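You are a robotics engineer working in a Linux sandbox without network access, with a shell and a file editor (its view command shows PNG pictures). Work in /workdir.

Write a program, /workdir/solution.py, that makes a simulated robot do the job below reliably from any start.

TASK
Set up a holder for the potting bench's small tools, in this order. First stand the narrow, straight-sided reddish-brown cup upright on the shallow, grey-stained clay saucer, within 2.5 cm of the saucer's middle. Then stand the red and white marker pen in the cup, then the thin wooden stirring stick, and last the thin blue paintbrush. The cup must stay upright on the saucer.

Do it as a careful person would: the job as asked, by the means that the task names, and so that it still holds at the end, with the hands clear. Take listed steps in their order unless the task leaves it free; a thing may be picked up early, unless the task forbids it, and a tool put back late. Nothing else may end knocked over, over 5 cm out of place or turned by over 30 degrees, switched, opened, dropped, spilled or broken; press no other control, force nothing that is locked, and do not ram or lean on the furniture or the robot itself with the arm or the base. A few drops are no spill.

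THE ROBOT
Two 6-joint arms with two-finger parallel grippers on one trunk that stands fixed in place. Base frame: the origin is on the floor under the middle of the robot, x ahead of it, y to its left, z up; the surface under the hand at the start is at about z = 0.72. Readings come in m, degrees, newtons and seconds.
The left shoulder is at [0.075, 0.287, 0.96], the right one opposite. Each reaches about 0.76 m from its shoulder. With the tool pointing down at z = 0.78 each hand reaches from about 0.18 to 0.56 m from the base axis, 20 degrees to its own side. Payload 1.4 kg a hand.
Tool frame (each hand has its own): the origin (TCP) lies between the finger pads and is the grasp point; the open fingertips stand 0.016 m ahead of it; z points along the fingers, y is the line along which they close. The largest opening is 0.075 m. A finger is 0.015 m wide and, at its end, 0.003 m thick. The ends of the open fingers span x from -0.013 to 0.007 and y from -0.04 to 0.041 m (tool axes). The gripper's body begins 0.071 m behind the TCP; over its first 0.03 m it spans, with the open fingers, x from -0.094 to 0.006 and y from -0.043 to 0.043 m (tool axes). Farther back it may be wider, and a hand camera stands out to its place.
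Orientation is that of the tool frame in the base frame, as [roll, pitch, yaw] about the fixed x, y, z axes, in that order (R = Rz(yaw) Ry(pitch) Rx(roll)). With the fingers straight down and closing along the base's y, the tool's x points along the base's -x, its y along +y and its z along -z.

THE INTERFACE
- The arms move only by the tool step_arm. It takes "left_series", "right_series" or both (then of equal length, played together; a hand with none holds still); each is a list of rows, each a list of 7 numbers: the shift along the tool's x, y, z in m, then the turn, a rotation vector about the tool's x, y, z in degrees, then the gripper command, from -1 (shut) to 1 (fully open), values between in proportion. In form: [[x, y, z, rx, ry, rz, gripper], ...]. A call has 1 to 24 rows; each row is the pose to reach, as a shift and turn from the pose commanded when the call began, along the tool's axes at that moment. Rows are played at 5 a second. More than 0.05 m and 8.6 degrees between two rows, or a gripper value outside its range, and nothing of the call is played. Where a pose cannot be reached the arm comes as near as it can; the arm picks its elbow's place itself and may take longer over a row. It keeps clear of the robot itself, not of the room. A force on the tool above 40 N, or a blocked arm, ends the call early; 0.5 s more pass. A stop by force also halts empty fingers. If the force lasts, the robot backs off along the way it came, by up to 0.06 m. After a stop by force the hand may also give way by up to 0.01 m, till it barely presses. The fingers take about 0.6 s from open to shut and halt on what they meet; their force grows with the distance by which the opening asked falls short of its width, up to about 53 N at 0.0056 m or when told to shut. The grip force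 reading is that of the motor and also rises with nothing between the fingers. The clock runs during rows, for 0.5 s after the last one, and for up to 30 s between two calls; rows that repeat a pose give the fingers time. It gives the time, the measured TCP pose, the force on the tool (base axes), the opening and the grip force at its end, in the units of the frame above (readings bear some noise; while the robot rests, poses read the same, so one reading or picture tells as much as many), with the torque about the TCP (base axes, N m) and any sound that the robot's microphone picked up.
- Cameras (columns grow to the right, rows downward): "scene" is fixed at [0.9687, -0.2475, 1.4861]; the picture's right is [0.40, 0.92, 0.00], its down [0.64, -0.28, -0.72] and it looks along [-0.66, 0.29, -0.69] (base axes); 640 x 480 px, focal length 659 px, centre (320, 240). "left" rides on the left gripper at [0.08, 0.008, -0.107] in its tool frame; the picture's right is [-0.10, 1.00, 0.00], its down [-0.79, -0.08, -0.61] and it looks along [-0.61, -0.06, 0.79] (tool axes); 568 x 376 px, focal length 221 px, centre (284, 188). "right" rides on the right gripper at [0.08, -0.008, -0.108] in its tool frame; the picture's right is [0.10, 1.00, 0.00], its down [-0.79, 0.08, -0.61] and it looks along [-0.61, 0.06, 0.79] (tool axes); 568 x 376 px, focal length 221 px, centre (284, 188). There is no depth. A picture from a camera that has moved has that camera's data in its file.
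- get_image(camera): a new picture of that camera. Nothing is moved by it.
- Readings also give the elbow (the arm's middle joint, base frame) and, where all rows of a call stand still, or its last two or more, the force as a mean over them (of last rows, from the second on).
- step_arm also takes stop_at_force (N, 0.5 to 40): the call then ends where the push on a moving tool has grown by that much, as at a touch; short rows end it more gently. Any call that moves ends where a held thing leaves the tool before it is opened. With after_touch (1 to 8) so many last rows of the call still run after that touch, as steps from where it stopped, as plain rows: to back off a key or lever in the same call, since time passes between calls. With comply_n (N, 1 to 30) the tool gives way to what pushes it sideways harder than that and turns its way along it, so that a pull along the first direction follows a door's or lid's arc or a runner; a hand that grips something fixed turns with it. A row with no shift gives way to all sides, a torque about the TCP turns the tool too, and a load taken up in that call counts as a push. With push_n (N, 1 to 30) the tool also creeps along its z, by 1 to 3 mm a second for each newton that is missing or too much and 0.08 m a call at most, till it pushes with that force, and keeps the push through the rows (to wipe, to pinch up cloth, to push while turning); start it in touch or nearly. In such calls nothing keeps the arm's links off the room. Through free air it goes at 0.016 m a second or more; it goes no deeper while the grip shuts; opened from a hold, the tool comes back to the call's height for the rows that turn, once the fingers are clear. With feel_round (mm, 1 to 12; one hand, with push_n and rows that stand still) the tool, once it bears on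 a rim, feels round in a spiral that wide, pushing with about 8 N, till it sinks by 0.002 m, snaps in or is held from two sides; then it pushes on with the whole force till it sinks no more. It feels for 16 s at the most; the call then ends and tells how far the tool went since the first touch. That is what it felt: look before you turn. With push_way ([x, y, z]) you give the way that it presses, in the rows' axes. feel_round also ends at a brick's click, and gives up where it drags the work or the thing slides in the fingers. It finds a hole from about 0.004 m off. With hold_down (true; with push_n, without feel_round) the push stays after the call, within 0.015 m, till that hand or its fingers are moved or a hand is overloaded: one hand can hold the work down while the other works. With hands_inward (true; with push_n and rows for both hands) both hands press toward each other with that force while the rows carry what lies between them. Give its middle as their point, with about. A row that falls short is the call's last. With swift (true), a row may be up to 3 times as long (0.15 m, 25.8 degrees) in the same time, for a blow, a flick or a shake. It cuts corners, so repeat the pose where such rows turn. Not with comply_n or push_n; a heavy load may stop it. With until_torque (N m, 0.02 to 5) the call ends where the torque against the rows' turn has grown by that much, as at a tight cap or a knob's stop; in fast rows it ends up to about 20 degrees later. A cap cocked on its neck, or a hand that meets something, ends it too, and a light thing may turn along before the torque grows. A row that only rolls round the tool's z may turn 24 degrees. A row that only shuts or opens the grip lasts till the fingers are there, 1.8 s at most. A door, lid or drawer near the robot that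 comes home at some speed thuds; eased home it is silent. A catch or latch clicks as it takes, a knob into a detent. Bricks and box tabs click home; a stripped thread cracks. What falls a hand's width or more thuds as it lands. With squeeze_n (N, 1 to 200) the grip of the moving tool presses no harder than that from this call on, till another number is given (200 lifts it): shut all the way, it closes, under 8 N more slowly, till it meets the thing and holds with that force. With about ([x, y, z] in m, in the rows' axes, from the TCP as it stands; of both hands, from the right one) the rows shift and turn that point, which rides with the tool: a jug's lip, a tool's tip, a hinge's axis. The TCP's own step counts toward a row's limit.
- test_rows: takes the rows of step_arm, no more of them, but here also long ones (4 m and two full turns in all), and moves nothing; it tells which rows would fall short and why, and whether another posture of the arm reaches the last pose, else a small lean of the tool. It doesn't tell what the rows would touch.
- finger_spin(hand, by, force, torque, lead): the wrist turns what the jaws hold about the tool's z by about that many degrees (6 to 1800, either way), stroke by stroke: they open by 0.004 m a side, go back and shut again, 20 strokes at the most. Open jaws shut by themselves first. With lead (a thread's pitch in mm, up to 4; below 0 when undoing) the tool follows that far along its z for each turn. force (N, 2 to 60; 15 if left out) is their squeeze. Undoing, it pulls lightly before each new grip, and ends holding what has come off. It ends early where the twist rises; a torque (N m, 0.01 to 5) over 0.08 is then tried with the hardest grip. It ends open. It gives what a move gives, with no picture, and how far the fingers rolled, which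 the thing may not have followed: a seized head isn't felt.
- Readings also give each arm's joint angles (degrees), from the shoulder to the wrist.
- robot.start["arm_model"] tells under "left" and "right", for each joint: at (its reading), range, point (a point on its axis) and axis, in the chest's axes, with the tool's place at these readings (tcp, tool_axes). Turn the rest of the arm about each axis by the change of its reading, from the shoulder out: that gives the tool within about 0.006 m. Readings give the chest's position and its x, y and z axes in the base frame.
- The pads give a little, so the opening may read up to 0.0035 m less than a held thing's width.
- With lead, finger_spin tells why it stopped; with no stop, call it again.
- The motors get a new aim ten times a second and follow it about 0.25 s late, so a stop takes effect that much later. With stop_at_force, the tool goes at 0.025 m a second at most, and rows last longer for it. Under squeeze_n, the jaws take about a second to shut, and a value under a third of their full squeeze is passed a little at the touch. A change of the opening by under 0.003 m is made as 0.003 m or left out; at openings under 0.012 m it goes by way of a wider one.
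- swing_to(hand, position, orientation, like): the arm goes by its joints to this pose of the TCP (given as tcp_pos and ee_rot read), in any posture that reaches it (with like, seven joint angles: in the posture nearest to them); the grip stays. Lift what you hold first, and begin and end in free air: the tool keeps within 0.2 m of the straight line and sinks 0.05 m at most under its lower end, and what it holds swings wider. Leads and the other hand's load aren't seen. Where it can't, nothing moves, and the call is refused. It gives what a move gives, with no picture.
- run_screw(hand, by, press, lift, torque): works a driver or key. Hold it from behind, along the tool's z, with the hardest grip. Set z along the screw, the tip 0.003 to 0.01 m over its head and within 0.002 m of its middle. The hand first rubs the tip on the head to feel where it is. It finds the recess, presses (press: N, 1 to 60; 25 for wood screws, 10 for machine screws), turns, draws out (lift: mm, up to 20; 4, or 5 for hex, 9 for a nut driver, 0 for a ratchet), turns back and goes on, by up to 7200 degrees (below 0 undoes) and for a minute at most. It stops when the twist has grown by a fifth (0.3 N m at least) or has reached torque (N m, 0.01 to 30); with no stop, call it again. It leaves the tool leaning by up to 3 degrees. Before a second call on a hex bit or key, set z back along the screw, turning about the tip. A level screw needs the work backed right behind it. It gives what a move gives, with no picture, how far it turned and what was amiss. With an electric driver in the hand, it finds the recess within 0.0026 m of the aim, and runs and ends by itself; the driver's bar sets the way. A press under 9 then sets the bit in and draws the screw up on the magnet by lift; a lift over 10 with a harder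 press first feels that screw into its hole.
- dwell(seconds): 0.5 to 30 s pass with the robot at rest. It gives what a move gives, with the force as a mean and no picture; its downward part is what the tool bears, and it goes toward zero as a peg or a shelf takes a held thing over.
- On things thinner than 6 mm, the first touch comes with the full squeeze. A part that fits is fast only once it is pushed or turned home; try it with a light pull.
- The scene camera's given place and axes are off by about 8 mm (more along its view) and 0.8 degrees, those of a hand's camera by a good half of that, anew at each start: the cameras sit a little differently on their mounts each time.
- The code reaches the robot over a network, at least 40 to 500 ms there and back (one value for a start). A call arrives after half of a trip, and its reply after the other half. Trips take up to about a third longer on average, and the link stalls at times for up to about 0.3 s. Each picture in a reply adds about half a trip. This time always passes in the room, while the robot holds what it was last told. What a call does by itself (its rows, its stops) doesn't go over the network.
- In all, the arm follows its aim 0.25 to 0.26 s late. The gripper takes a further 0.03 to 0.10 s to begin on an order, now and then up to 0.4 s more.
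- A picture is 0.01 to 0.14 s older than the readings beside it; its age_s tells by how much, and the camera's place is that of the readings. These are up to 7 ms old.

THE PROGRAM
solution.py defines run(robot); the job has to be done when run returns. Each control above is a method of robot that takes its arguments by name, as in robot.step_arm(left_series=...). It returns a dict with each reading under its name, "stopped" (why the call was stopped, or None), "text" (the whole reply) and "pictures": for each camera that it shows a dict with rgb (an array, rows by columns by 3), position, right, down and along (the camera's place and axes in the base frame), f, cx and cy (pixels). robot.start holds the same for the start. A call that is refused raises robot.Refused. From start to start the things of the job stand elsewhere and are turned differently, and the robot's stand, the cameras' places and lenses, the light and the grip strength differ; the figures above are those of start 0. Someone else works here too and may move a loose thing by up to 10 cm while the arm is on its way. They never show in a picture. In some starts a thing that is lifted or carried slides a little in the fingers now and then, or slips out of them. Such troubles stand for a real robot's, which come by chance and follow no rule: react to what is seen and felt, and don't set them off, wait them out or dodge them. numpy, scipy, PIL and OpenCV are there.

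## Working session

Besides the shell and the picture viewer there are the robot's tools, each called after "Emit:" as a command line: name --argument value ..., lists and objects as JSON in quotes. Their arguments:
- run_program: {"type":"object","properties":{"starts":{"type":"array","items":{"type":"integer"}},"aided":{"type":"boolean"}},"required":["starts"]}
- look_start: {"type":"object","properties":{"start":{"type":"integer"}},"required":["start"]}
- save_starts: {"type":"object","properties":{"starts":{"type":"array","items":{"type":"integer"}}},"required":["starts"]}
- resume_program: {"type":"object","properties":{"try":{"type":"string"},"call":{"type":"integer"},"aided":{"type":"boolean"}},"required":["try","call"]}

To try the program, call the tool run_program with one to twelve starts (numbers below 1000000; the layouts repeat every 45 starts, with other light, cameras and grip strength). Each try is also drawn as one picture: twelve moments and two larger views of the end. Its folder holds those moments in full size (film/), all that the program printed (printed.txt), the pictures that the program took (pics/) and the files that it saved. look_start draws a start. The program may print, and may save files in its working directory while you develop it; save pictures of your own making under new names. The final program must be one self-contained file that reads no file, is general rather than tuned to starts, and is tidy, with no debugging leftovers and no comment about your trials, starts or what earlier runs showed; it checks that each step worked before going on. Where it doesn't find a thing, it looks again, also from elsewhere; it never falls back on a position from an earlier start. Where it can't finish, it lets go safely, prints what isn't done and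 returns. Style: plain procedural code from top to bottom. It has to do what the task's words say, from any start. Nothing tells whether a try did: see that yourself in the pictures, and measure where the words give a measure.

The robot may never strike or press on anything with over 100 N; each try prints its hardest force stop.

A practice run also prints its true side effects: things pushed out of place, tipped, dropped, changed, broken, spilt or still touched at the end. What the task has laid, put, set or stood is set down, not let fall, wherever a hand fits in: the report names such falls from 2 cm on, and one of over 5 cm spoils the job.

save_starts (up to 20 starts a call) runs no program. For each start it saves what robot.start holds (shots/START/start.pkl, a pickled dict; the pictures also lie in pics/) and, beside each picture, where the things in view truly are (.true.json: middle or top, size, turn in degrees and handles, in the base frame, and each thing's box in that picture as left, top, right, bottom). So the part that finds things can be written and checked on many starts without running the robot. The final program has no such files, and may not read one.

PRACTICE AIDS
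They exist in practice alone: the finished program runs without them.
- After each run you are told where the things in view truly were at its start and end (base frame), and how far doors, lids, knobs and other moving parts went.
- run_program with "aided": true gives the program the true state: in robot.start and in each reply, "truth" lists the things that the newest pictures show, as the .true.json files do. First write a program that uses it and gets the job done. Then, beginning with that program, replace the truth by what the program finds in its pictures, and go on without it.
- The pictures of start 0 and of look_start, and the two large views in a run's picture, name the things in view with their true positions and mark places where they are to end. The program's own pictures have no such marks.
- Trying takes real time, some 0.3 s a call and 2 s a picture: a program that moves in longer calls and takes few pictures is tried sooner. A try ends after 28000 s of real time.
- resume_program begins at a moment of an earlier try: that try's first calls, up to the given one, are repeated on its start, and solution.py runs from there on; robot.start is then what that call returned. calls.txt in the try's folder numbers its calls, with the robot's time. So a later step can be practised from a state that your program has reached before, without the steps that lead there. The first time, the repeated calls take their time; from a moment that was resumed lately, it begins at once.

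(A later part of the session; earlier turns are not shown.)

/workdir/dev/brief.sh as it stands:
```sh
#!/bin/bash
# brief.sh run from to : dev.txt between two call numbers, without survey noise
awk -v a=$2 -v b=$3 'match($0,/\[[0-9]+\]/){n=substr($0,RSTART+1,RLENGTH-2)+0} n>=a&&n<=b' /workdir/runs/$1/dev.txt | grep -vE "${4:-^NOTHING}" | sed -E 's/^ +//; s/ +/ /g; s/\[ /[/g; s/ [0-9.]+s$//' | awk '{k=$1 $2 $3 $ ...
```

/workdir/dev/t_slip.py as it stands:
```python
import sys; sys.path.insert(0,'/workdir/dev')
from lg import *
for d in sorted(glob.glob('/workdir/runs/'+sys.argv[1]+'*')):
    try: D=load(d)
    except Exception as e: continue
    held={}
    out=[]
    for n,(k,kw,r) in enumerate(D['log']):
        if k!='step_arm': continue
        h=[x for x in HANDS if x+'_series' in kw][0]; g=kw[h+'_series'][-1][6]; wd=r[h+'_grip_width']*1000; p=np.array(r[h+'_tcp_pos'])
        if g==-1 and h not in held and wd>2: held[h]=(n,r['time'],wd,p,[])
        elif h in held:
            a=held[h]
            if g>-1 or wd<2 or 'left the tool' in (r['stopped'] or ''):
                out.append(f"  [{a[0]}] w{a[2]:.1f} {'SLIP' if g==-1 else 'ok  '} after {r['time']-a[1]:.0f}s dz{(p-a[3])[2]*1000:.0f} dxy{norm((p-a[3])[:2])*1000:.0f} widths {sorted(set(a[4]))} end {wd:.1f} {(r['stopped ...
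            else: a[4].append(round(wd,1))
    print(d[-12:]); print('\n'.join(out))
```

Emit:
run_program --starts '[97,103,107,109,93,100,102,110]' --aided true

```text
start 97: the program ran to its end; ended at 959 s after 416 calls; force stops 0; side effects: none; picture: runs/010_start97/film.png
truly, at the start (base frame, m): stick cup middle [0.614, -0.282, 0.76], turned 179.0 degrees; clay saucer middle [0.524, -0.071, 0.73], turned 146.0 degrees; marker pen middle [0.305, -0.279, 0.729], turned -174.0 degrees; stirring stick middle [0.579, 0.099, 0.724], turned -135.0 degrees; art brush middle [0.392, 0.016, 0.725], turned 27.0 degrees; index card middle [0.233, -0.509, 0.721], turned -128.0 degrees; sponge middle [0.12, -0.615, 0.736]; mixing beaker middle [0.318, -0.672, 0.775], turned -135.0 degrees; ink pad middle [0.368, -0.424, 0.728], turned -135.0 degrees; rubber stamp middle [0.421, -0.301, 0.759], turned -144.0 degrees; dial middle [0.513, -0.392, 0.768], turned to 0.0 degrees (shut 0.0, open 355.0); kitchen timer middle [0.513, -0.392, 0.737], turned -135.0 degrees; desk fan vanes middle [0.634, -0.598, 0.985], turned to 0.0 degrees (shut 0.0, open 180.0); desk fan middle [0.613, -0.633, 0.919], turned 149.0 degrees
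truly, at the end (base frame, m): stick cup middle [0.526, -0.07, 0.765], turned -138.0 degrees; clay saucer middle [0.524, -0.071, 0.73], turned 146.0 degrees; marker pen middle [0.529, -0.082, 0.793], turned -60.0 degrees; stirring stick middle [0.514, -0.049, 0.811], turned -5.0 degrees; art brush middle [0.531, -0.036, 0.828], turned 96.0 degrees; ink pad middle [0.368, -0.424, 0.728], turned -135.0 degrees; rubber stamp middle [0.421, -0.301, 0.759], turned -144.0 degrees; index card middle [0.233, -0.509, 0.721], turned -128.0 degrees; dial middle [0.513, -0.392, 0.768], turned to 0.0 degrees (shut 0.0, open 355.0); sponge middle [0.12, -0.615, 0.736]; kitchen timer middle [0.513, -0.392, 0.737], turned -135.0 degrees
truly, parts that move: dial turns from 0 (shut) to 355 (open) degrees: 0 at the start, 0 to 0 on the way, 0 at the end; desk fan vanes turns from 0 (shut) to 180 (open) degrees: 0 at the start, 0 to 0 on the way, 0 at the end; bench scale tare button slides from 0 (shut) to 2 (open) mm: -0 at the start, -0 to -0 on the way, -0 at the end; desk fan speed dial turns from 0 (shut) to 120 (open) degrees: 0 at the start, 0 to 0 on the way, 0 at the end; printer print key slides from 0 (shut) to 4 (open) mm: -0 at the start, -0 to -0 on the way, -0 at the end; printer power key slides from 0 (shut) to 4 (open) mm: -0 at the start, -0 to -0 on the way, -0 at the end; thermostat dial turns from 0 (shut) to 180 (open) degrees: 0 at the start, 0 to 0 on the way, 0 at the end
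[37] Interrupted: the cup has moved.
[114] Interrupted: the right arm stopped: stopped in row 6 (right hand): the held thing left the tool; the commanded pose is now the measured one.
[157] Interrupted: the right arm stopped: stopped in row 7 (right hand): the held thing left the tool; the commanded pose is now the measured one.
[216] Interrupted: the right arm stopped: stopped in row 9 (right hand): the held thing left the tool; the commanded pose is now the measured one.
[259] Interrupted: the right arm stopped: stopped in row 10 (right hand): the held thing left the tool; the commanded pose is now the measured one.
[416] The cup stands on the saucer with the three tools in it.
[416] END calls 416 sim 959s real 1420s cpu 227s peak 317MB

start 103: the program ran to its end; ended at 673 s after 286 calls; force stops 0; side effects: none; picture: runs/010_start103/film.png
truly, at the start (base frame, m): stick cup middle [0.702, -0.013, 0.76], turned -122.0 degrees; clay saucer middle [0.516, 0.092, 0.73], turned -139.0 degrees; marker pen middle [0.336, -0.047, 0.729], turned -123.0 degrees; stirring stick middle [0.615, 0.205, 0.724], turned -135.0 degrees; art brush middle [0.307, 0.007, 0.725], turned -133.0 degrees; rubber stamp middle [0.456, -0.194, 0.759], turned -144.0 degrees; ink pad middle [0.403, -0.318, 0.728], turned -135.0 degrees; index card middle [0.269, -0.403, 0.721], turned -128.0 degrees; dial middle [0.548, -0.286, 0.768], turned to 0.0 degrees (shut 0.0, open 355.0); kitchen timer middle [0.548, -0.286, 0.737], turned -135.0 degrees
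truly, at the end (base frame, m): stick cup middle [0.514, 0.093, 0.765], turned -28.0 degrees; clay saucer middle [0.516, 0.092, 0.73], turned -139.0 degrees; marker pen middle [0.528, 0.094, 0.795], turned -174.0 degrees; stirring stick middle [0.534, 0.106, 0.814], turned 17.0 degrees; art brush middle [0.537, 0.068, 0.829], turned -30.0 degrees; index card middle [0.269, -0.403, 0.721], turned -128.0 degrees; ink pad middle [0.403, -0.318, 0.728], turned -135.0 degrees; sponge middle [0.156, -0.509, 0.736]; rubber stamp middle [0.456, -0.194, 0.759], turned -144.0 degrees; mixing beaker middle [0.354, -0.566, 0.775], turned -135.0 degrees; dial middle [0.548, -0.286, 0.768], turned to 0.0 degrees (shut 0.0, open 355.0); kitchen timer middle [0.548, -0.286, 0.737], turned -135.0 degrees
truly, parts that move: dial turns from 0 (shut) to 355 (open) degrees: 0 at the start, 0 to 0 on the way, 0 at the end; bench scale tare button slides from 0 (shut) to 2 (open) mm: -0 at the start, -0 to -0 on the way, -0 at the end; desk fan vanes turns from 0 (shut) to 180 (open) degrees: 0 at the start, 0 to 0 on the way, 0 at the end; desk fan speed dial turns from 0 (shut) to 120 (open) degrees: 0 at the start, 0 to 0 on the way, 0 at the end; thermostat dial turns from 0 (shut) to 180 (open) degrees: 0 at the start, 0 to 0 on the way, 0 at the end; printer print key slides from 0 (shut) to 4 (open) mm: -0 at the start, -0 to -0 on the way, -0 at the end
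[53] Interrupted: the cup cannot be brought to the saucer as it is held.
[64] Interrupted: the cup has moved.
[137] Interrupted: the marker has moved.
[286] The cup stands on the saucer with the three tools in it.
[286] END calls 286 sim 673s real 1013s cpu 135s peak 308MB

start 107: the program ran to its end; ended at 506 s after 238 calls; force stops 0; side effects: none; picture: runs/010_start107/film.png
truly, at the start (base frame, m): stick cup middle [0.538, 0.206, 0.76], turned -22.0 degrees; clay saucer middle [0.533, -0.027, 0.73], turned -54.0 degrees; marker pen middle [0.629, -0.142, 0.729], turned -111.0 degrees; stirring stick middle [0.325, 0.085, 0.724], turned -45.0 degrees; art brush middle [0.486, -0.261, 0.725], turned -31.0 degrees; plant mister trigger middle [0.334, 0.588, 0.9], turned to -0.0 degrees (shut 0.0, open 20.0); plant mister middle [0.36, 0.573, 0.832], turned -30.0 degrees; sown seed pan middle [0.233, 0.488, 0.74], turned -42.0 degrees; potted many-leaved echeveria middle [0.139, 0.627, 0.767], turned -46.0 degrees; bench scale middle [0.403, 0.375, 0.729], turned -45.0 degrees; plant pot middle [0.318, 0.7, 0.755], turned -47.0 degrees; bench scale tare button middle [0.381, 0.275, 0.739], slid to -0.0 (shut 0.0, open 0.002); potted star-shaped haworthia middle [0.062, 0.686, 0.77], turned -47.0 degrees; plant pot middle [0.254, 0.764, 0.753], turned -39.0 degrees; hopper gate handle middle [0.418, 0.842, 0.859], slid to -0.0 (shut 0.0, open 0.04); thermostat dial middle [0.611, 0.459, 0.743], turned to 0.0 degrees (shut 0.0, open 180.0)
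truly, at the end (base frame, m): stick cup middle [0.533, -0.03, 0.765], turned -71.0 degrees; clay saucer middle [0.533, -0.027, 0.73], turned -54.0 degrees; marker pen middle [0.542, -0.038, 0.794], turned -24.0 degrees; stirring stick middle [0.557, -0.03, 0.811], turned -132.0 degrees; art brush middle [0.537, -0.034, 0.839], turned 36.0 degrees; bench scale tare button middle [0.381, 0.275, 0.739], slid to -0.0 (shut 0.0, open 0.002); sown seed pan middle [0.233, 0.488, 0.74], turned -42.0 degrees; plant mister trigger middle [0.334, 0.588, 0.9], turned to -0.0 degrees (shut 0.0, open 20.0); bench scale middle [0.403, 0.375, 0.729], turned -45.0 degrees; plant mister middle [0.36, 0.573, 0.832], turned -30.0 degrees; potted many-leaved echeveria middle [0.139, 0.627, 0.767], turned -46.0 degrees
truly, parts that move: plant mister trigger turns from 0 (shut) to 20 (open) degrees: -0 at the start, -0 to -0 on the way, -0 at the end; bench scale tare button slides from 0 (shut) to 2 (open) mm: -0 at the start, -0 to -0 on the way, -0 at the end; hopper gate handle slides from 0 (shut) to 40 (open) mm: -0 at the start, -0 to -0 on the way, -0 at the end; thermostat dial turns from 0 (shut) to 180 (open) degrees: 0 at the start, 0 to 0 on the way, 0 at the end; dial turns from 0 (shut) to 355 (open) degrees: 0 at the start, 0 to 0 on the way, 0 at the end; propagator vent slides from 0 (shut) to 45 (open) mm: 0 at the start, 0 to 0 on the way, 0 at the end; printer power key slides from 0 (shut) to 4 (open) mm: -0 at the start, -0 to -0 on the way, -0 at the end; printer print key slides from 0 (shut) to 4 (open) mm: -0 at the start, -0 to -0 on the way, -0 at the end
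[164] Interrupted: the right arm stopped: stopped in row 11 (right hand): the held thing left the tool; the commanded pose is now the measured one.
[238] The cup stands on the saucer with the three tools in it.
[238] END calls 238 sim 506s real 787s cpu 110s peak 307MB

start 109: the program ran to its end; ended at 524 s after 228 calls; force stops 0; side effects: none; picture: runs/010_start109/film.png
truly, at the start (base frame, m): stick cup middle [0.701, -0.025, 0.76], turned -68.0 degrees; clay saucer middle [0.513, -0.05, 0.73], turned -38.0 degrees; marker pen middle [0.418, -0.17, 0.729], turned 12.0 degrees; stirring stick middle [0.615, 0.135, 0.724], turned -135.0 degrees; art brush middle [0.349, -0.001, 0.725], turned 53.0 degrees; rubber stamp middle [0.456, -0.265, 0.759], turned -144.0 degrees; ink pad middle [0.403, -0.389, 0.728], turned -135.0 degrees; dial middle [0.548, -0.357, 0.768], turned to 0.0 degrees (shut 0.0, open 355.0); kitchen timer middle [0.548, -0.357, 0.737], turned -135.0 degrees; index card middle [0.269, -0.474, 0.721], turned -128.0 degrees
truly, at the end (base frame, m): stick cup middle [0.513, -0.051, 0.765], turned -81.0 degrees; clay saucer middle [0.513, -0.05, 0.73], turned -38.0 degrees; marker pen middle [0.527, -0.054, 0.796], turned 159.0 degrees; stirring stick middle [0.518, -0.028, 0.811], turned 21.0 degrees; art brush middle [0.484, -0.032, 0.828], turned 132.0 degrees; index card middle [0.269, -0.474, 0.721], turned -128.0 degrees; ink pad middle [0.403, -0.389, 0.728], turned -135.0 degrees; rubber stamp middle [0.456, -0.265, 0.759], turned -144.0 degrees; sponge middle [0.156, -0.58, 0.736]; dial middle [0.548, -0.357, 0.768], turned to 0.0 degrees (shut 0.0, open 355.0); mixing beaker middle [0.354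, -0.636, 0.775], turned -135.0 degrees; kitchen timer middle [0.548, -0.357, 0.737], turned -135.0 degrees
truly, parts that move: dial turns from 0 (shut) to 355 (open) degrees: 0 at the start, 0 to 0 on the way, 0 at the end; bench scale tare button slides from 0 (shut) to 2 (open) mm: -0 at the start, -0 to -0 on the way, -0 at the end; desk fan vanes turns from 0 (shut) to 180 (open) degrees: 0 at the start, 0 to 0 on the way, 0 at the end; desk fan speed dial turns from 0 (shut) to 120 (open) degrees: 0 at the start, 0 to 0 on the way, 0 at the end; thermostat dial turns from 0 (shut) to 180 (open) degrees: 0 at the start, 0 to 0 on the way, 0 at the end; plant mister trigger turns from 0 (shut) to 20 (open) degrees: -0 at the start, -0 to -0 on the way, -0 at the end
[114] Interrupted: the stick has moved.
[228] The cup stands on the saucer with the three tools in it.
[228] END calls 228 sim 523s real 791s cpu 107s peak 298MB

start 93: the program ran to its end; ended at 724 s after 280 calls; force stops 0; side effects: none; picture: runs/010_start93/film.png
truly, at the start (base frame, m): stick cup middle [0.622, 0.003, 0.76], turned -8.0 degrees; clay saucer middle [0.535, 0.177, 0.73], turned -44.0 degrees; marker pen middle [0.426, -0.057, 0.729], turned -15.0 degrees; stirring stick middle [0.615, 0.205, 0.724], turned -135.0 degrees; art brush middle [0.367, 0.186, 0.725], turned 55.0 degrees; rubber stamp middle [0.456, -0.194, 0.759], turned -144.0 degrees; ink pad middle [0.403, -0.318, 0.728], turned -135.0 degrees; dial middle [0.548, -0.286, 0.768], turned to 0.0 degrees (shut 0.0, open 355.0); index card middle [0.269, -0.403, 0.721], turned -128.0 degrees; kitchen timer middle [0.548, -0.286, 0.737], turned -135.0 degrees
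truly, at the end (base frame, m): stick cup middle [0.533, 0.177, 0.765], turned -20.0 degrees; clay saucer middle [0.535, 0.177, 0.73], turned -44.0 degrees; marker pen middle [0.521, 0.171, 0.794], turned -1.0 degrees; stirring stick middle [0.537, 0.201, 0.811], turned 154.0 degrees; art brush middle [0.551, 0.149, 0.829], turned -69.0 degrees; index card middle [0.269, -0.403, 0.721], turned -128.0 degrees; ink pad middle [0.403, -0.318, 0.728], turned -135.0 degrees; sponge middle [0.156, -0.509, 0.736]; rubber stamp middle [0.456, -0.194, 0.759], turned -144.0 degrees; mixing beaker middle [0.354, -0.566, 0.775], turned -135.0 degrees; dial middle [0.548, -0.286, 0.768], turned to 0.0 degrees (shut 0.0, open 355.0); kitchen timer middle [0.548, -0.286, 0.737], turned -135.0 degrees
truly, parts that move: dial turns from 0 (shut) to 355 (open) degrees: 0 at the start, 0 to 0 on the way, 0 at the end; desk fan vanes turns from 0 (shut) to 180 (open) degrees: 0 at the start, 0 to 0 on the way, 0 at the end; desk fan speed dial turns from 0 (shut) to 120 (open) degrees: 0 at the start, 0 to 0 on the way, 0 at the end; bench scale tare button slides from 0 (shut) to 2 (open) mm: -0 at the start, -0 to -0 on the way, -0 at the end; thermostat dial turns from 0 (shut) to 180 (open) degrees: 0 at the start, 0 to 0 on the way, 0 at the end; plant mister trigger turns from 0 (shut) to 20 (open) degrees: -0 at the start, -0 to -0 on the way, -0 at the end
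[52] Interrupted: the cup cannot be made out in the hand.
[280] The cup stands on the saucer with the three tools in it.
[280] END calls 280 sim 724s real 1086s cpu 123s peak 306MB

start 100: the program ran to its end; ended at 449 s after 204 calls; force stops 0; side effects: none; picture: runs/010_start100/film.png
truly, at the start (base frame, m): stick cup middle [0.582, -0.254, 0.76], turned -97.0 degrees; clay saucer middle [0.475, -0.034, 0.73], turned -51.0 degrees; marker pen middle [0.421, -0.218, 0.729], turned 133.0 degrees; stirring stick middle [0.544, 0.135, 0.724], turned -135.0 degrees; art brush middle [0.262, -0.025, 0.725], turned -127.0 degrees; mixing beaker middle [0.283, -0.636, 0.775], turned -135.0 degrees; index card middle [0.198, -0.474, 0.721], turned -128.0 degrees; sponge middle [0.085, -0.58, 0.736]; ink pad middle [0.332, -0.389, 0.728], turned -135.0 degrees; dial middle [0.477, -0.357, 0.768], turned to 0.0 degrees (shut 0.0, open 355.0); desk fan vanes middle [0.599, -0.562, 0.985], turned to 0.0 degrees (shut 0.0, open 180.0); rubber stamp middle [0.385, -0.265, 0.759], turned -144.0 degrees; kitchen timer middle [0.477, -0.357, 0.737], turned -135.0 degrees; desk fan middle [0.577, -0.598, 0.919], turned 149.0 degrees
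truly, at the end (base frame, m): stick cup middle [0.473, -0.034, 0.765], turned -37.0 degrees; clay saucer middle [0.475, -0.034, 0.73], turned -51.0 degrees; marker pen middle [0.487, -0.031, 0.796], turned -15.0 degrees; stirring stick middle [0.473, -0.01, 0.81], turned -14.0 degrees; art brush middle [0.439, -0.024, 0.827], turned 155.0 degrees; ink pad middle [0.332, -0.389, 0.728], turned -135.0 degrees; rubber stamp middle [0.385, -0.265, 0.759], turned -144.0 degrees; index card middle [0.198, -0.474, 0.721], turned -128.0 degrees; dial middle [0.477, -0.357, 0.768], turned to 0.0 degrees (shut 0.0, open 355.0); kitchen timer middle [0.477, -0.357, 0.737], turned -135.0 degrees; sponge middle [0.085, -0.58, 0.736]; mixing beaker middle [0.283, -0.636, 0.775], turned -135.0 degrees
truly, parts that move: dial turns from 0 (shut) to 355 (open) degrees: 0 at the start, 0 to 0 on the way, 0 at the end; desk fan vanes turns from 0 (shut) to 180 (open) degrees: 0 at the start, 0 to 0 on the way, 0 at the end; bench scale tare button slides from 0 (shut) to 2 (open) mm: -0 at the start, -0 to -0 on the way, -0 at the end; desk fan speed dial turns from 0 (shut) to 120 (open) degrees: 0 at the start, 0 to 0 on the way, 0 at the end; printer print key slides from 0 (shut) to 4 (open) mm: -0 at the start, -0 to -0 on the way, -0 at the end; printer power key slides from 0 (shut) to 4 (open) mm: -0 at the start, -0 to -0 on the way, -0 at the end; thermostat dial turns from 0 (shut) to 180 (open) degrees: 0 at the start, 0 to 0 on the way, 0 at the end
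[204] The cup stands on the saucer with the three tools in it.
[204] END calls 204 sim 448s real 704s cpu 92s peak 292MB

start 102: the program ran to its end; ended at 403 s after 188 calls; force stops 0; side effects: none; picture: runs/010_start102/film.png
truly, at the start (base frame, m): stick cup middle [0.694, -0.1, 0.76], turned -17.0 degrees; clay saucer middle [0.525, 0.17, 0.73], turned -124.0 degrees; marker pen middle [0.431, -0.119, 0.729], turned 23.0 degrees; stirring stick middle [0.615, 0.206, 0.724], turned -135.0 degrees; art brush middle [0.255, -0.002, 0.725], turned 96.0 degrees; rubber stamp middle [0.456, -0.194, 0.759], turned -144.0 degrees; ink pad middle [0.403, -0.318, 0.728], turned -135.0 degrees; dial middle [0.548, -0.286, 0.768], turned to 0.0 degrees (shut 0.0, open 355.0); index card middle [0.269, -0.403, 0.721], turned -128.0 degrees; kitchen timer middle [0.548, -0.286, 0.737], turned -135.0 degrees
truly, at the end (base frame, m): stick cup middle [0.521, 0.171, 0.765], turned 15.0 degrees; clay saucer middle [0.525, 0.17, 0.73], turned -124.0 degrees; marker pen middle [0.534, 0.168, 0.796], turned -24.0 degrees; stirring stick middle [0.524, 0.194, 0.811], turned 124.0 degrees; art brush middle [0.489, 0.182, 0.828], turned 148.0 degrees; index card middle [0.269, -0.403, 0.721], turned -128.0 degrees; ink pad middle [0.403, -0.318, 0.728], turned -135.0 degrees; sponge middle [0.156, -0.509, 0.736]; rubber stamp middle [0.456, -0.194, 0.759], turned -144.0 degrees; mixing beaker middle [0.354, -0.566, 0.775], turned -135.0 degrees; dial middle [0.548, -0.286, 0.768], turned to 0.0 degrees (shut 0.0, open 355.0); kitchen timer middle [0.548, -0.286, 0.737], turned -135.0 degrees
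truly, parts that move: dial turns from 0 (shut) to 355 (open) degrees: 0 at the start, 0 to 0 on the way, 0 at the end; desk fan vanes turns from 0 (shut) to 180 (open) degrees: 0 at the start, 0 to 0 on the way, 0 at the end; desk fan speed dial turns from 0 (shut) to 120 (open) degrees: 0 at the start, 0 to 0 on the way, 0 at the end; bench scale tare button slides from 0 (shut) to 2 (open) mm: -0 at the start, -0 to -0 on the way, -0 at the end; thermostat dial turns from 0 (shut) to 180 (open) degrees: 0 at the start, 0 to 0 on the way, 0 at the end; printer power key slides from 0 (shut) to 4 (open) mm: -0 at the start, -0 to -0 on the way, -0 at the end
[188] The cup stands on the saucer with the three tools in it.
[188] END calls 188 sim 403s real 635s cpu 77s peak 306MB

start 110: the program ran to its end; ended at 416 s after 190 calls; force stops 0; side effects: none; picture: runs/010_start110/film.png
truly, at the start (base frame, m): stick cup middle [0.711, -0.042, 0.76], turned 97.0 degrees; clay saucer middle [0.568, 0.026, 0.73], turned 23.0 degrees; marker pen middle [0.301, -0.132, 0.729], turned 61.0 degrees; stirring stick middle [0.579, 0.17, 0.724], turned -135.0 degrees; art brush middle [0.396, -0.006, 0.725], turned 121.0 degrees; rubber stamp middle [0.421, -0.23, 0.759], turned -144.0 degrees; ink pad middle [0.368, -0.353, 0.728], turned -135.0 degrees; dial middle [0.513, -0.322, 0.768], turned to 0.0 degrees (shut 0.0, open 355.0); kitchen timer middle [0.513, -0.322, 0.737], turned -135.0 degrees; index card middle [0.233, -0.438, 0.721], turned -128.0 degrees
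truly, at the end (base frame, m): stick cup middle [0.569, 0.033, 0.765], turned 107.0 degrees; clay saucer middle [0.568, 0.026, 0.73], turned 23.0 degrees; marker pen middle [0.582, 0.026, 0.796], turned -27.0 degrees; stirring stick middle [0.562, 0.056, 0.811], turned 120.0 degrees; art brush middle [0.553, 0.019, 0.833], turned -129.0 degrees; index card middle [0.233, -0.438, 0.721], turned -128.0 degrees; ink pad middle [0.368, -0.353, 0.728], turned -135.0 degrees; rubber stamp middle [0.421, -0.23, 0.759], turned -144.0 degrees; dial middle [0.513, -0.322, 0.768], turned to 0.0 degrees (shut 0.0, open 355.0); mixing beaker middle [0.318, -0.601, 0.775], turned -135.0 degrees; kitchen timer middle [0.513, -0.322, 0.737], turned -135.0 degrees
truly, parts that move: dial turns from 0 (shut) to 355 (open) degrees: 0 at the start, 0 to 0 on the way, 0 at the end; bench scale tare button slides from 0 (shut) to 2 (open) mm: -0 at the start, -0 to -0 on the way, -0 at the end; desk fan vanes turns from 0 (shut) to 180 (open) degrees: 0 at the start, 0 to 0 on the way, 0 at the end; desk fan speed dial turns from 0 (shut) to 120 (open) degrees: 0 at the start, 0 to 0 on the way, 0 at the end; printer print key slides from 0 (shut) to 4 (open) mm: -0 at the start, -0 to -0 on the way, -0 at the end; propagator lid turns from 0 (shut) to 105 (open) degrees: -0 at the start, -0 to -0 on the way, -0 at the end; thermostat dial turns from 0 (shut) to 180 (open) degrees: 0 at the start, 0 to 0 on the way, 0 at the end; propagator vent slides from 0 (shut) to 45 (open) mm: 0 at the start, 0 to 0 on the way, 0 at the end
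[190] The cup stands on the saucer with the three tools in it.
[190] END calls 190 sim 415s real 655s cpu 80s peak 295MB
```

```bash
cd /workdir; python3 dev/t_slip.py 010_start97; echo; dev/brief.sh 010_start103 33 66 'view |propped|cup lying|in cup q0.[01]|fit (mark|stick|brush)' | head -50; echo; dev/brief.sh 010_start93 33 62 'propped|cup lying|in cup q0.[01]|fit (mark|stick|brush)' | head -50
```

```text
/010_start97
  [75] w58.2 ok   after 33s dz6 dxy166 widths [58.2] end 75.0  
  [112] w19.6 SLIP after 2s dz34 dxy1 widths [] end 0.0 stopped in row 6 ( 
  [155] w16.1 SLIP after 2s dz39 dxy3 widths [] end 0.0 stopped in row 7 ( 
  [194] w16.1 ok   after 12s dz1 dxy120 widths [16.1] end 40.0  
  [214] w16.1 SLIP after 3s dz48 dxy2 widths [] end 0.0 stopped in row 9 ( 
  [257] w16.1 SLIP after 3s dz49 dxy2 widths [] end 9.2 stopped in row 10  
  [296] w17.3 ok   after 46s dz107 dxy212 widths [17.0, 17.3] end 40.0  
  [336] w6.9 ok   after 42s dz126 dxy172 widths [6.9] end 27.8  
  [376] w6.2 ok   after 68s dz181 dxy110 widths [6.2] end 28.3  

[33] t=73 at right [200. -300. 1000.] q[7 -31 123 76 -2 5] err[-0.6 -0.2 -2.7] 1.3deg F[-0.9 0.1 -3.3] w75.0
lens [-0.8 1.5 -3.1]
lens [0.5 3.3 -5.3]
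scene [-5.4 16.9 -11.5] [-0.05, 0.3, -0.42]
[34] fit saucer standing q0.84 tot6.82 c[517.9 91.7 730. ] az0 el90 err[1.9 -0.3 0. ] tilt 0/0
[34] fit cup standing q0.78 tot7.56 c[704.6 -13.1 760. ] az0 el90 err[2.6 -0.1 0. ] tilt 0/0
PLAN cup to saucer right side1 flipFalse v-0.56 s60 tilt31 spin24 goal146[]
[36] t=109 at right [704.6 -13.1 860. ] q[25 66 47 4 -2 -1] err[1.6 0.8 4.8] 0.4deg F[0.3 0. 0.5] w75.0
[38] fit cup standing q0.48 tot0.94 c[705.5 -13.5 760. ] az0 el90 err[3.5 -0.5 0. ] tilt 0/0
[40] t=114 at right [705.5 -13.5 825. ] q[25 70 48 -1 -2 -1] err[1.2 -0.6 1.7] 0.5deg F[-3.8 -2. -0.4] w75.0
[42] fit cup standing q0.33 tot0.52 c[705.9 -11.8 760. ] az0 el90 err[3.9 1.2 0. ] tilt 0/0
[43] t=119 at right [705.9 -11.8 778. ] q[25 75 47 -6 -2 -1] err[0.9 -0.8 2. ] 0.4deg F[-6.5 -3.8 1.9] w75.0
[44] grip right 0 -> 58.0 18.2N
TRUTH [45] stick cup moved 43 to [0.702, -0.013, 0.803] tilt 0
[45] t=124 at right [708.4 -12. 830.8] q[25 70 46 0 -2 -1] err[0.3 -0.6 -4.4] 0.1deg F[0.5 -0.1 -4.3] w58.0
[47] fit cup held q0.31 tot0.34 c[711.7 -10.2 808.5] az-156 el69 err[9.7 2.8 5.5] tilt 21/0
load foot[36.2 0.3 43.1] axis[-62.3 -0.5 -78.2]
goal -215[]
TRUTH [48] stick cup moved 212 to [0.513, 0.083, 0.806] tilt 21
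[48] t=130 at right [518.8 93. 826.3] q[41 56 62 21 8 -13] err[-0.4 1. 0.3] 0.3deg F[4. 4. -2.4] w58.0
[50] t=137 at left [350.3 123.1 784.8] q[-31 18 146 -14 -10 67] err[-1.3 -0.3 -0.2] 0.4deg F[0.5 0.7 3.2] w75.0
[53] fit saucer standing q0.64 tot1.02 c[518.4 91.9 730. ] az0 el90 err[2.4 -0.1 0. ] tilt 0/0
[53] fit cup held q0.29 tot0.47 c[519.4 92.3 807.1] az-128 el81 err[6.4 9.3 1.1] tilt 9/21
load foot[30.9 1.9 47.5] axis[-49.6 -0.1 -86.8]
Interrupted: the cup cannot be brought to the saucer as it is held.
[55] t=146 at left [200. 300. 1000.] q[1 -23 118 81 0 3] err[0.6 0.3 1.4] 0.8deg F[0.1 -1.6 -2.5] w75.0
goal 149[579.3 -105.3]
TRUTH [56] stick cup moved 204 to [0.574, -0.112, 0.804] tilt 29
[56] t=151 at right [582.6 -103.3 816.6] q[19 55 61 36 18 -38] err[-0.1 0.3 2.3] 0.2deg F[-1.2 0.4 -2.7] w58.0
TRUTH [57] stick cup moved 23 to [0.577, -0.111, 0.781] tilt 29
[58] t=154 at right [582.6 -103.3 788.6] q[19 57 64 32 18 -38] err[-1.7 0.6 -0.4] 0.2deg F[-5.5 -0.9 -0.9] w58.0
[59] t=156 at right [582.6 -103.3 775.6] q[19 58 64 30 18 -38] err[1.4 1.3 5.4] 0.3deg F[-2.9 0.4 1.9] w58.0
[60] t=158 at right [584. -102.1 779. ] q[19 58 64 30 18 -38] err[-0.2 0.1 1.7] 0.1deg F[-6.7 -1.6 2.6] w58.0
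TRUTH [61] stick cup moved 24 to [0.565, -0.131, 0.76] tilt 0
[61] grip right 75 -> 75.0 0.0N
[62] t=163 at right [582.6 -103.3 856.6] q[19 54 56 44 18 -39] err[-0.9 -0.3 -4. ] 0.7deg F[0.2 0. -2.1] w75.0
[64] fit cup standing q0.66 tot1.06 c[567.8 -131.1 760. ] az0 el90 err[2.8 -0.1 0. ] tilt 0/0
Interrupted: the cup has moved.
[66] t=171 at right [200. -300. 1000.] q[1 -32 121 77 -1 -1] err[-0.6 -0.2 1.2] 0.3deg F[-0.5 1.3 0.7] w75.0

[33] t=80 at right [200. -300. 1000.] q[1 -26 120 79 0 0] err[0.1 -0.6 -3. ] 1.2deg F[-0.9 0.6 -2. ] w74.9
lens [-3.9 1.2 8.9]
lens [0.5 4.5 0.6]
scene [-2.4 4.4 -6.8] [-0.3, 0.19, -0.24]
[34] fit saucer standing q0.75 tot5.84 c[536.8 175.9 730. ] az0 el90 err[1.8 -1.1 0. ] tilt 0/0
[34] fit cup standing q0.77 tot8.63 c[624.8 2. 760. ] az0 el90 err[2.8 -1. 0. ] tilt 0/0
PLAN cup to saucer left side1 flipFalse v-0.03 s60 tilt43 spin-28 goal101[]
[36] t=116 at left [624.8 2. 860. ] q[-28 51 66 10 -1 -4] err[-0.2 0.1 2.5] 0.2deg F[-5.9 3.3 0.6] w74.9
[37] view left exact=True n=373 [5. 9.7 -22. ] [6. 3.3 -1.3] news [-2.4 3.7 -2.3]
[38] fit cup standing q0.68 tot1.20 c[624.5 1.8 760. ] az0 el90 err[2.5 -1.2 0. ] tilt 0/0
[39] t=120 at left [624.5 1.8 825. ] q[-28 55 69 3 -1 -4] err[0. -0.4 1.3] 0.2deg F[0. 0.1 1.1] w74.9
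[40] view left exact=True n=203 [5.6 10.2 -21.8] [6. 3.2 -1.3] news [0.5 0.6 0.1]
[41] fit cup standing q0.66 tot1.08 c[624.8 1.7 760. ] az0 el90 err[2.8 -1.3 0. ] tilt 0/0
[42] t=126 at left [624.8 1.7 778. ] q[-28 60 71 -4 -1 -4] err[1.1 -0.3 1.4] 0.5deg F[-0.2 0.4 1. ] w74.9
[43] grip left 0 -> 58.2 22.2N
TRUTH [44] stick cup moved 45 to [0.622, 0.003, 0.805] tilt 0
[44] t=131 at left [626.1 1.7 829.5] q[-28 55 69 3 -1 -4] err[1.3 0.4 -2.3] 0.3deg F[1.1 -0.6 -4.8] w58.2
[46] view left exact=True n=200 [4.7 9.3 -25. ] [6.1 3.4 -1.4] news [-0.9 -0.7 -3. ]
[46] fit cup held q0.49 tot0.69 c[627.6 -0.3 809.9] az90 el89 err[5.6 -3.3 4.9] tilt 1/0
load foot[39. -1.8 37.8] axis[-73.6 1.1 -67.7]
goal 101[]
TRUTH [47] stick cup moved 191 to [0.535, 0.173, 0.806] tilt 0
[47] t=137 at left [535.1 176.8 824.3] q[-21 29 114 -11 22 -26] err[2. -1.4 1.5] 0.3deg F[4.3 -1.8 -3.5] w58.2
[49] t=145 at right [459.5 33.5 820.3] q[29 50 123 -68 20 61] err[-0.1 -0.1 -0.3] 0.1deg F[-0.3 -0.2 1.9] w74.9
[51] view right exact=True n=97 [-1. -3.6 5.7] [1. -0.5 -1.3] news [0.4 -4.3 -1.4]
[52] view left exact=True n=199 [3. 4.8 -18.7] [5.4 5.1 -2. ] news [1.4 -3.1 0.2]
[52] fit saucer standing q0.61 tot0.95 c[537. 175.5 730. ] az0 el90 err[2. -1.5 0. ] tilt 0/0
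[52] fit cup held q0.22 tot0.53 c[542.6 172.4 807.5] az-159 el81 err[7.6 -0.6 1.5] tilt 9/0
load foot[39. -1.8 37.8] axis[-73.6 1.1 -67.7]
Interrupted: the cup cannot be made out in the hand.
[54] t=155 at right [200. -300. 1000.] q[1 -28 120 79 1 -1] err[-1.6 0.9 1.5] 0.7deg F[0.6 2.6 -0.9] w74.9
goal -47[290.8 -106. ]
TRUTH [55] stick cup moved 124 to [0.495, 0.056, 0.807] tilt 14
TRUTH [56] stick cup moved 130 to [0.403, -0.036, 0.814] tilt 19
TRUTH [57] stick cup moved 128 to [0.294, -0.1, 0.792] tilt 1
[57] t=173 at left [292.6 -105.9 814.3] q[-50 45 84 41 -49 82] err[0.4 -1. 1.2] 0.5deg F[-2.4 2.3 -1.1] w58.2
TRUTH [58] stick cup moved 28 to [0.293, -0.1, 0.764] tilt 1
[58] t=175 at left [292.6 -105.9 786.3] q[-50 48 86 37 -49 82] err[1.2 -0.5 0.7] 0.5deg F[0.5 -0.5 -0.3] w58.2
[59] t=177 at left [292.6 -105.9 773.3] q[-50 48 86 36 -49 82] err[-0.6 -1.3 9.3] 0.5deg F[-2.1 2.2 3.5] w58.2
[60] t=179 at left [292. -107.2 780.6] q[-50 49 86 36 -49 82] err[-0.2 0.2 2. ] 0.1deg F[-1.5 1.7 3. ] w58.2
[61] grip left 75 -> 74.9 0.1N
[62] t=184 at left [292.6 -105.9 854.3] q[-50 42 81 49 -49 82] err[-1.9 2.1 -3.5] 1.0deg F[0.3 -0.5 -2.2] w74.9
```

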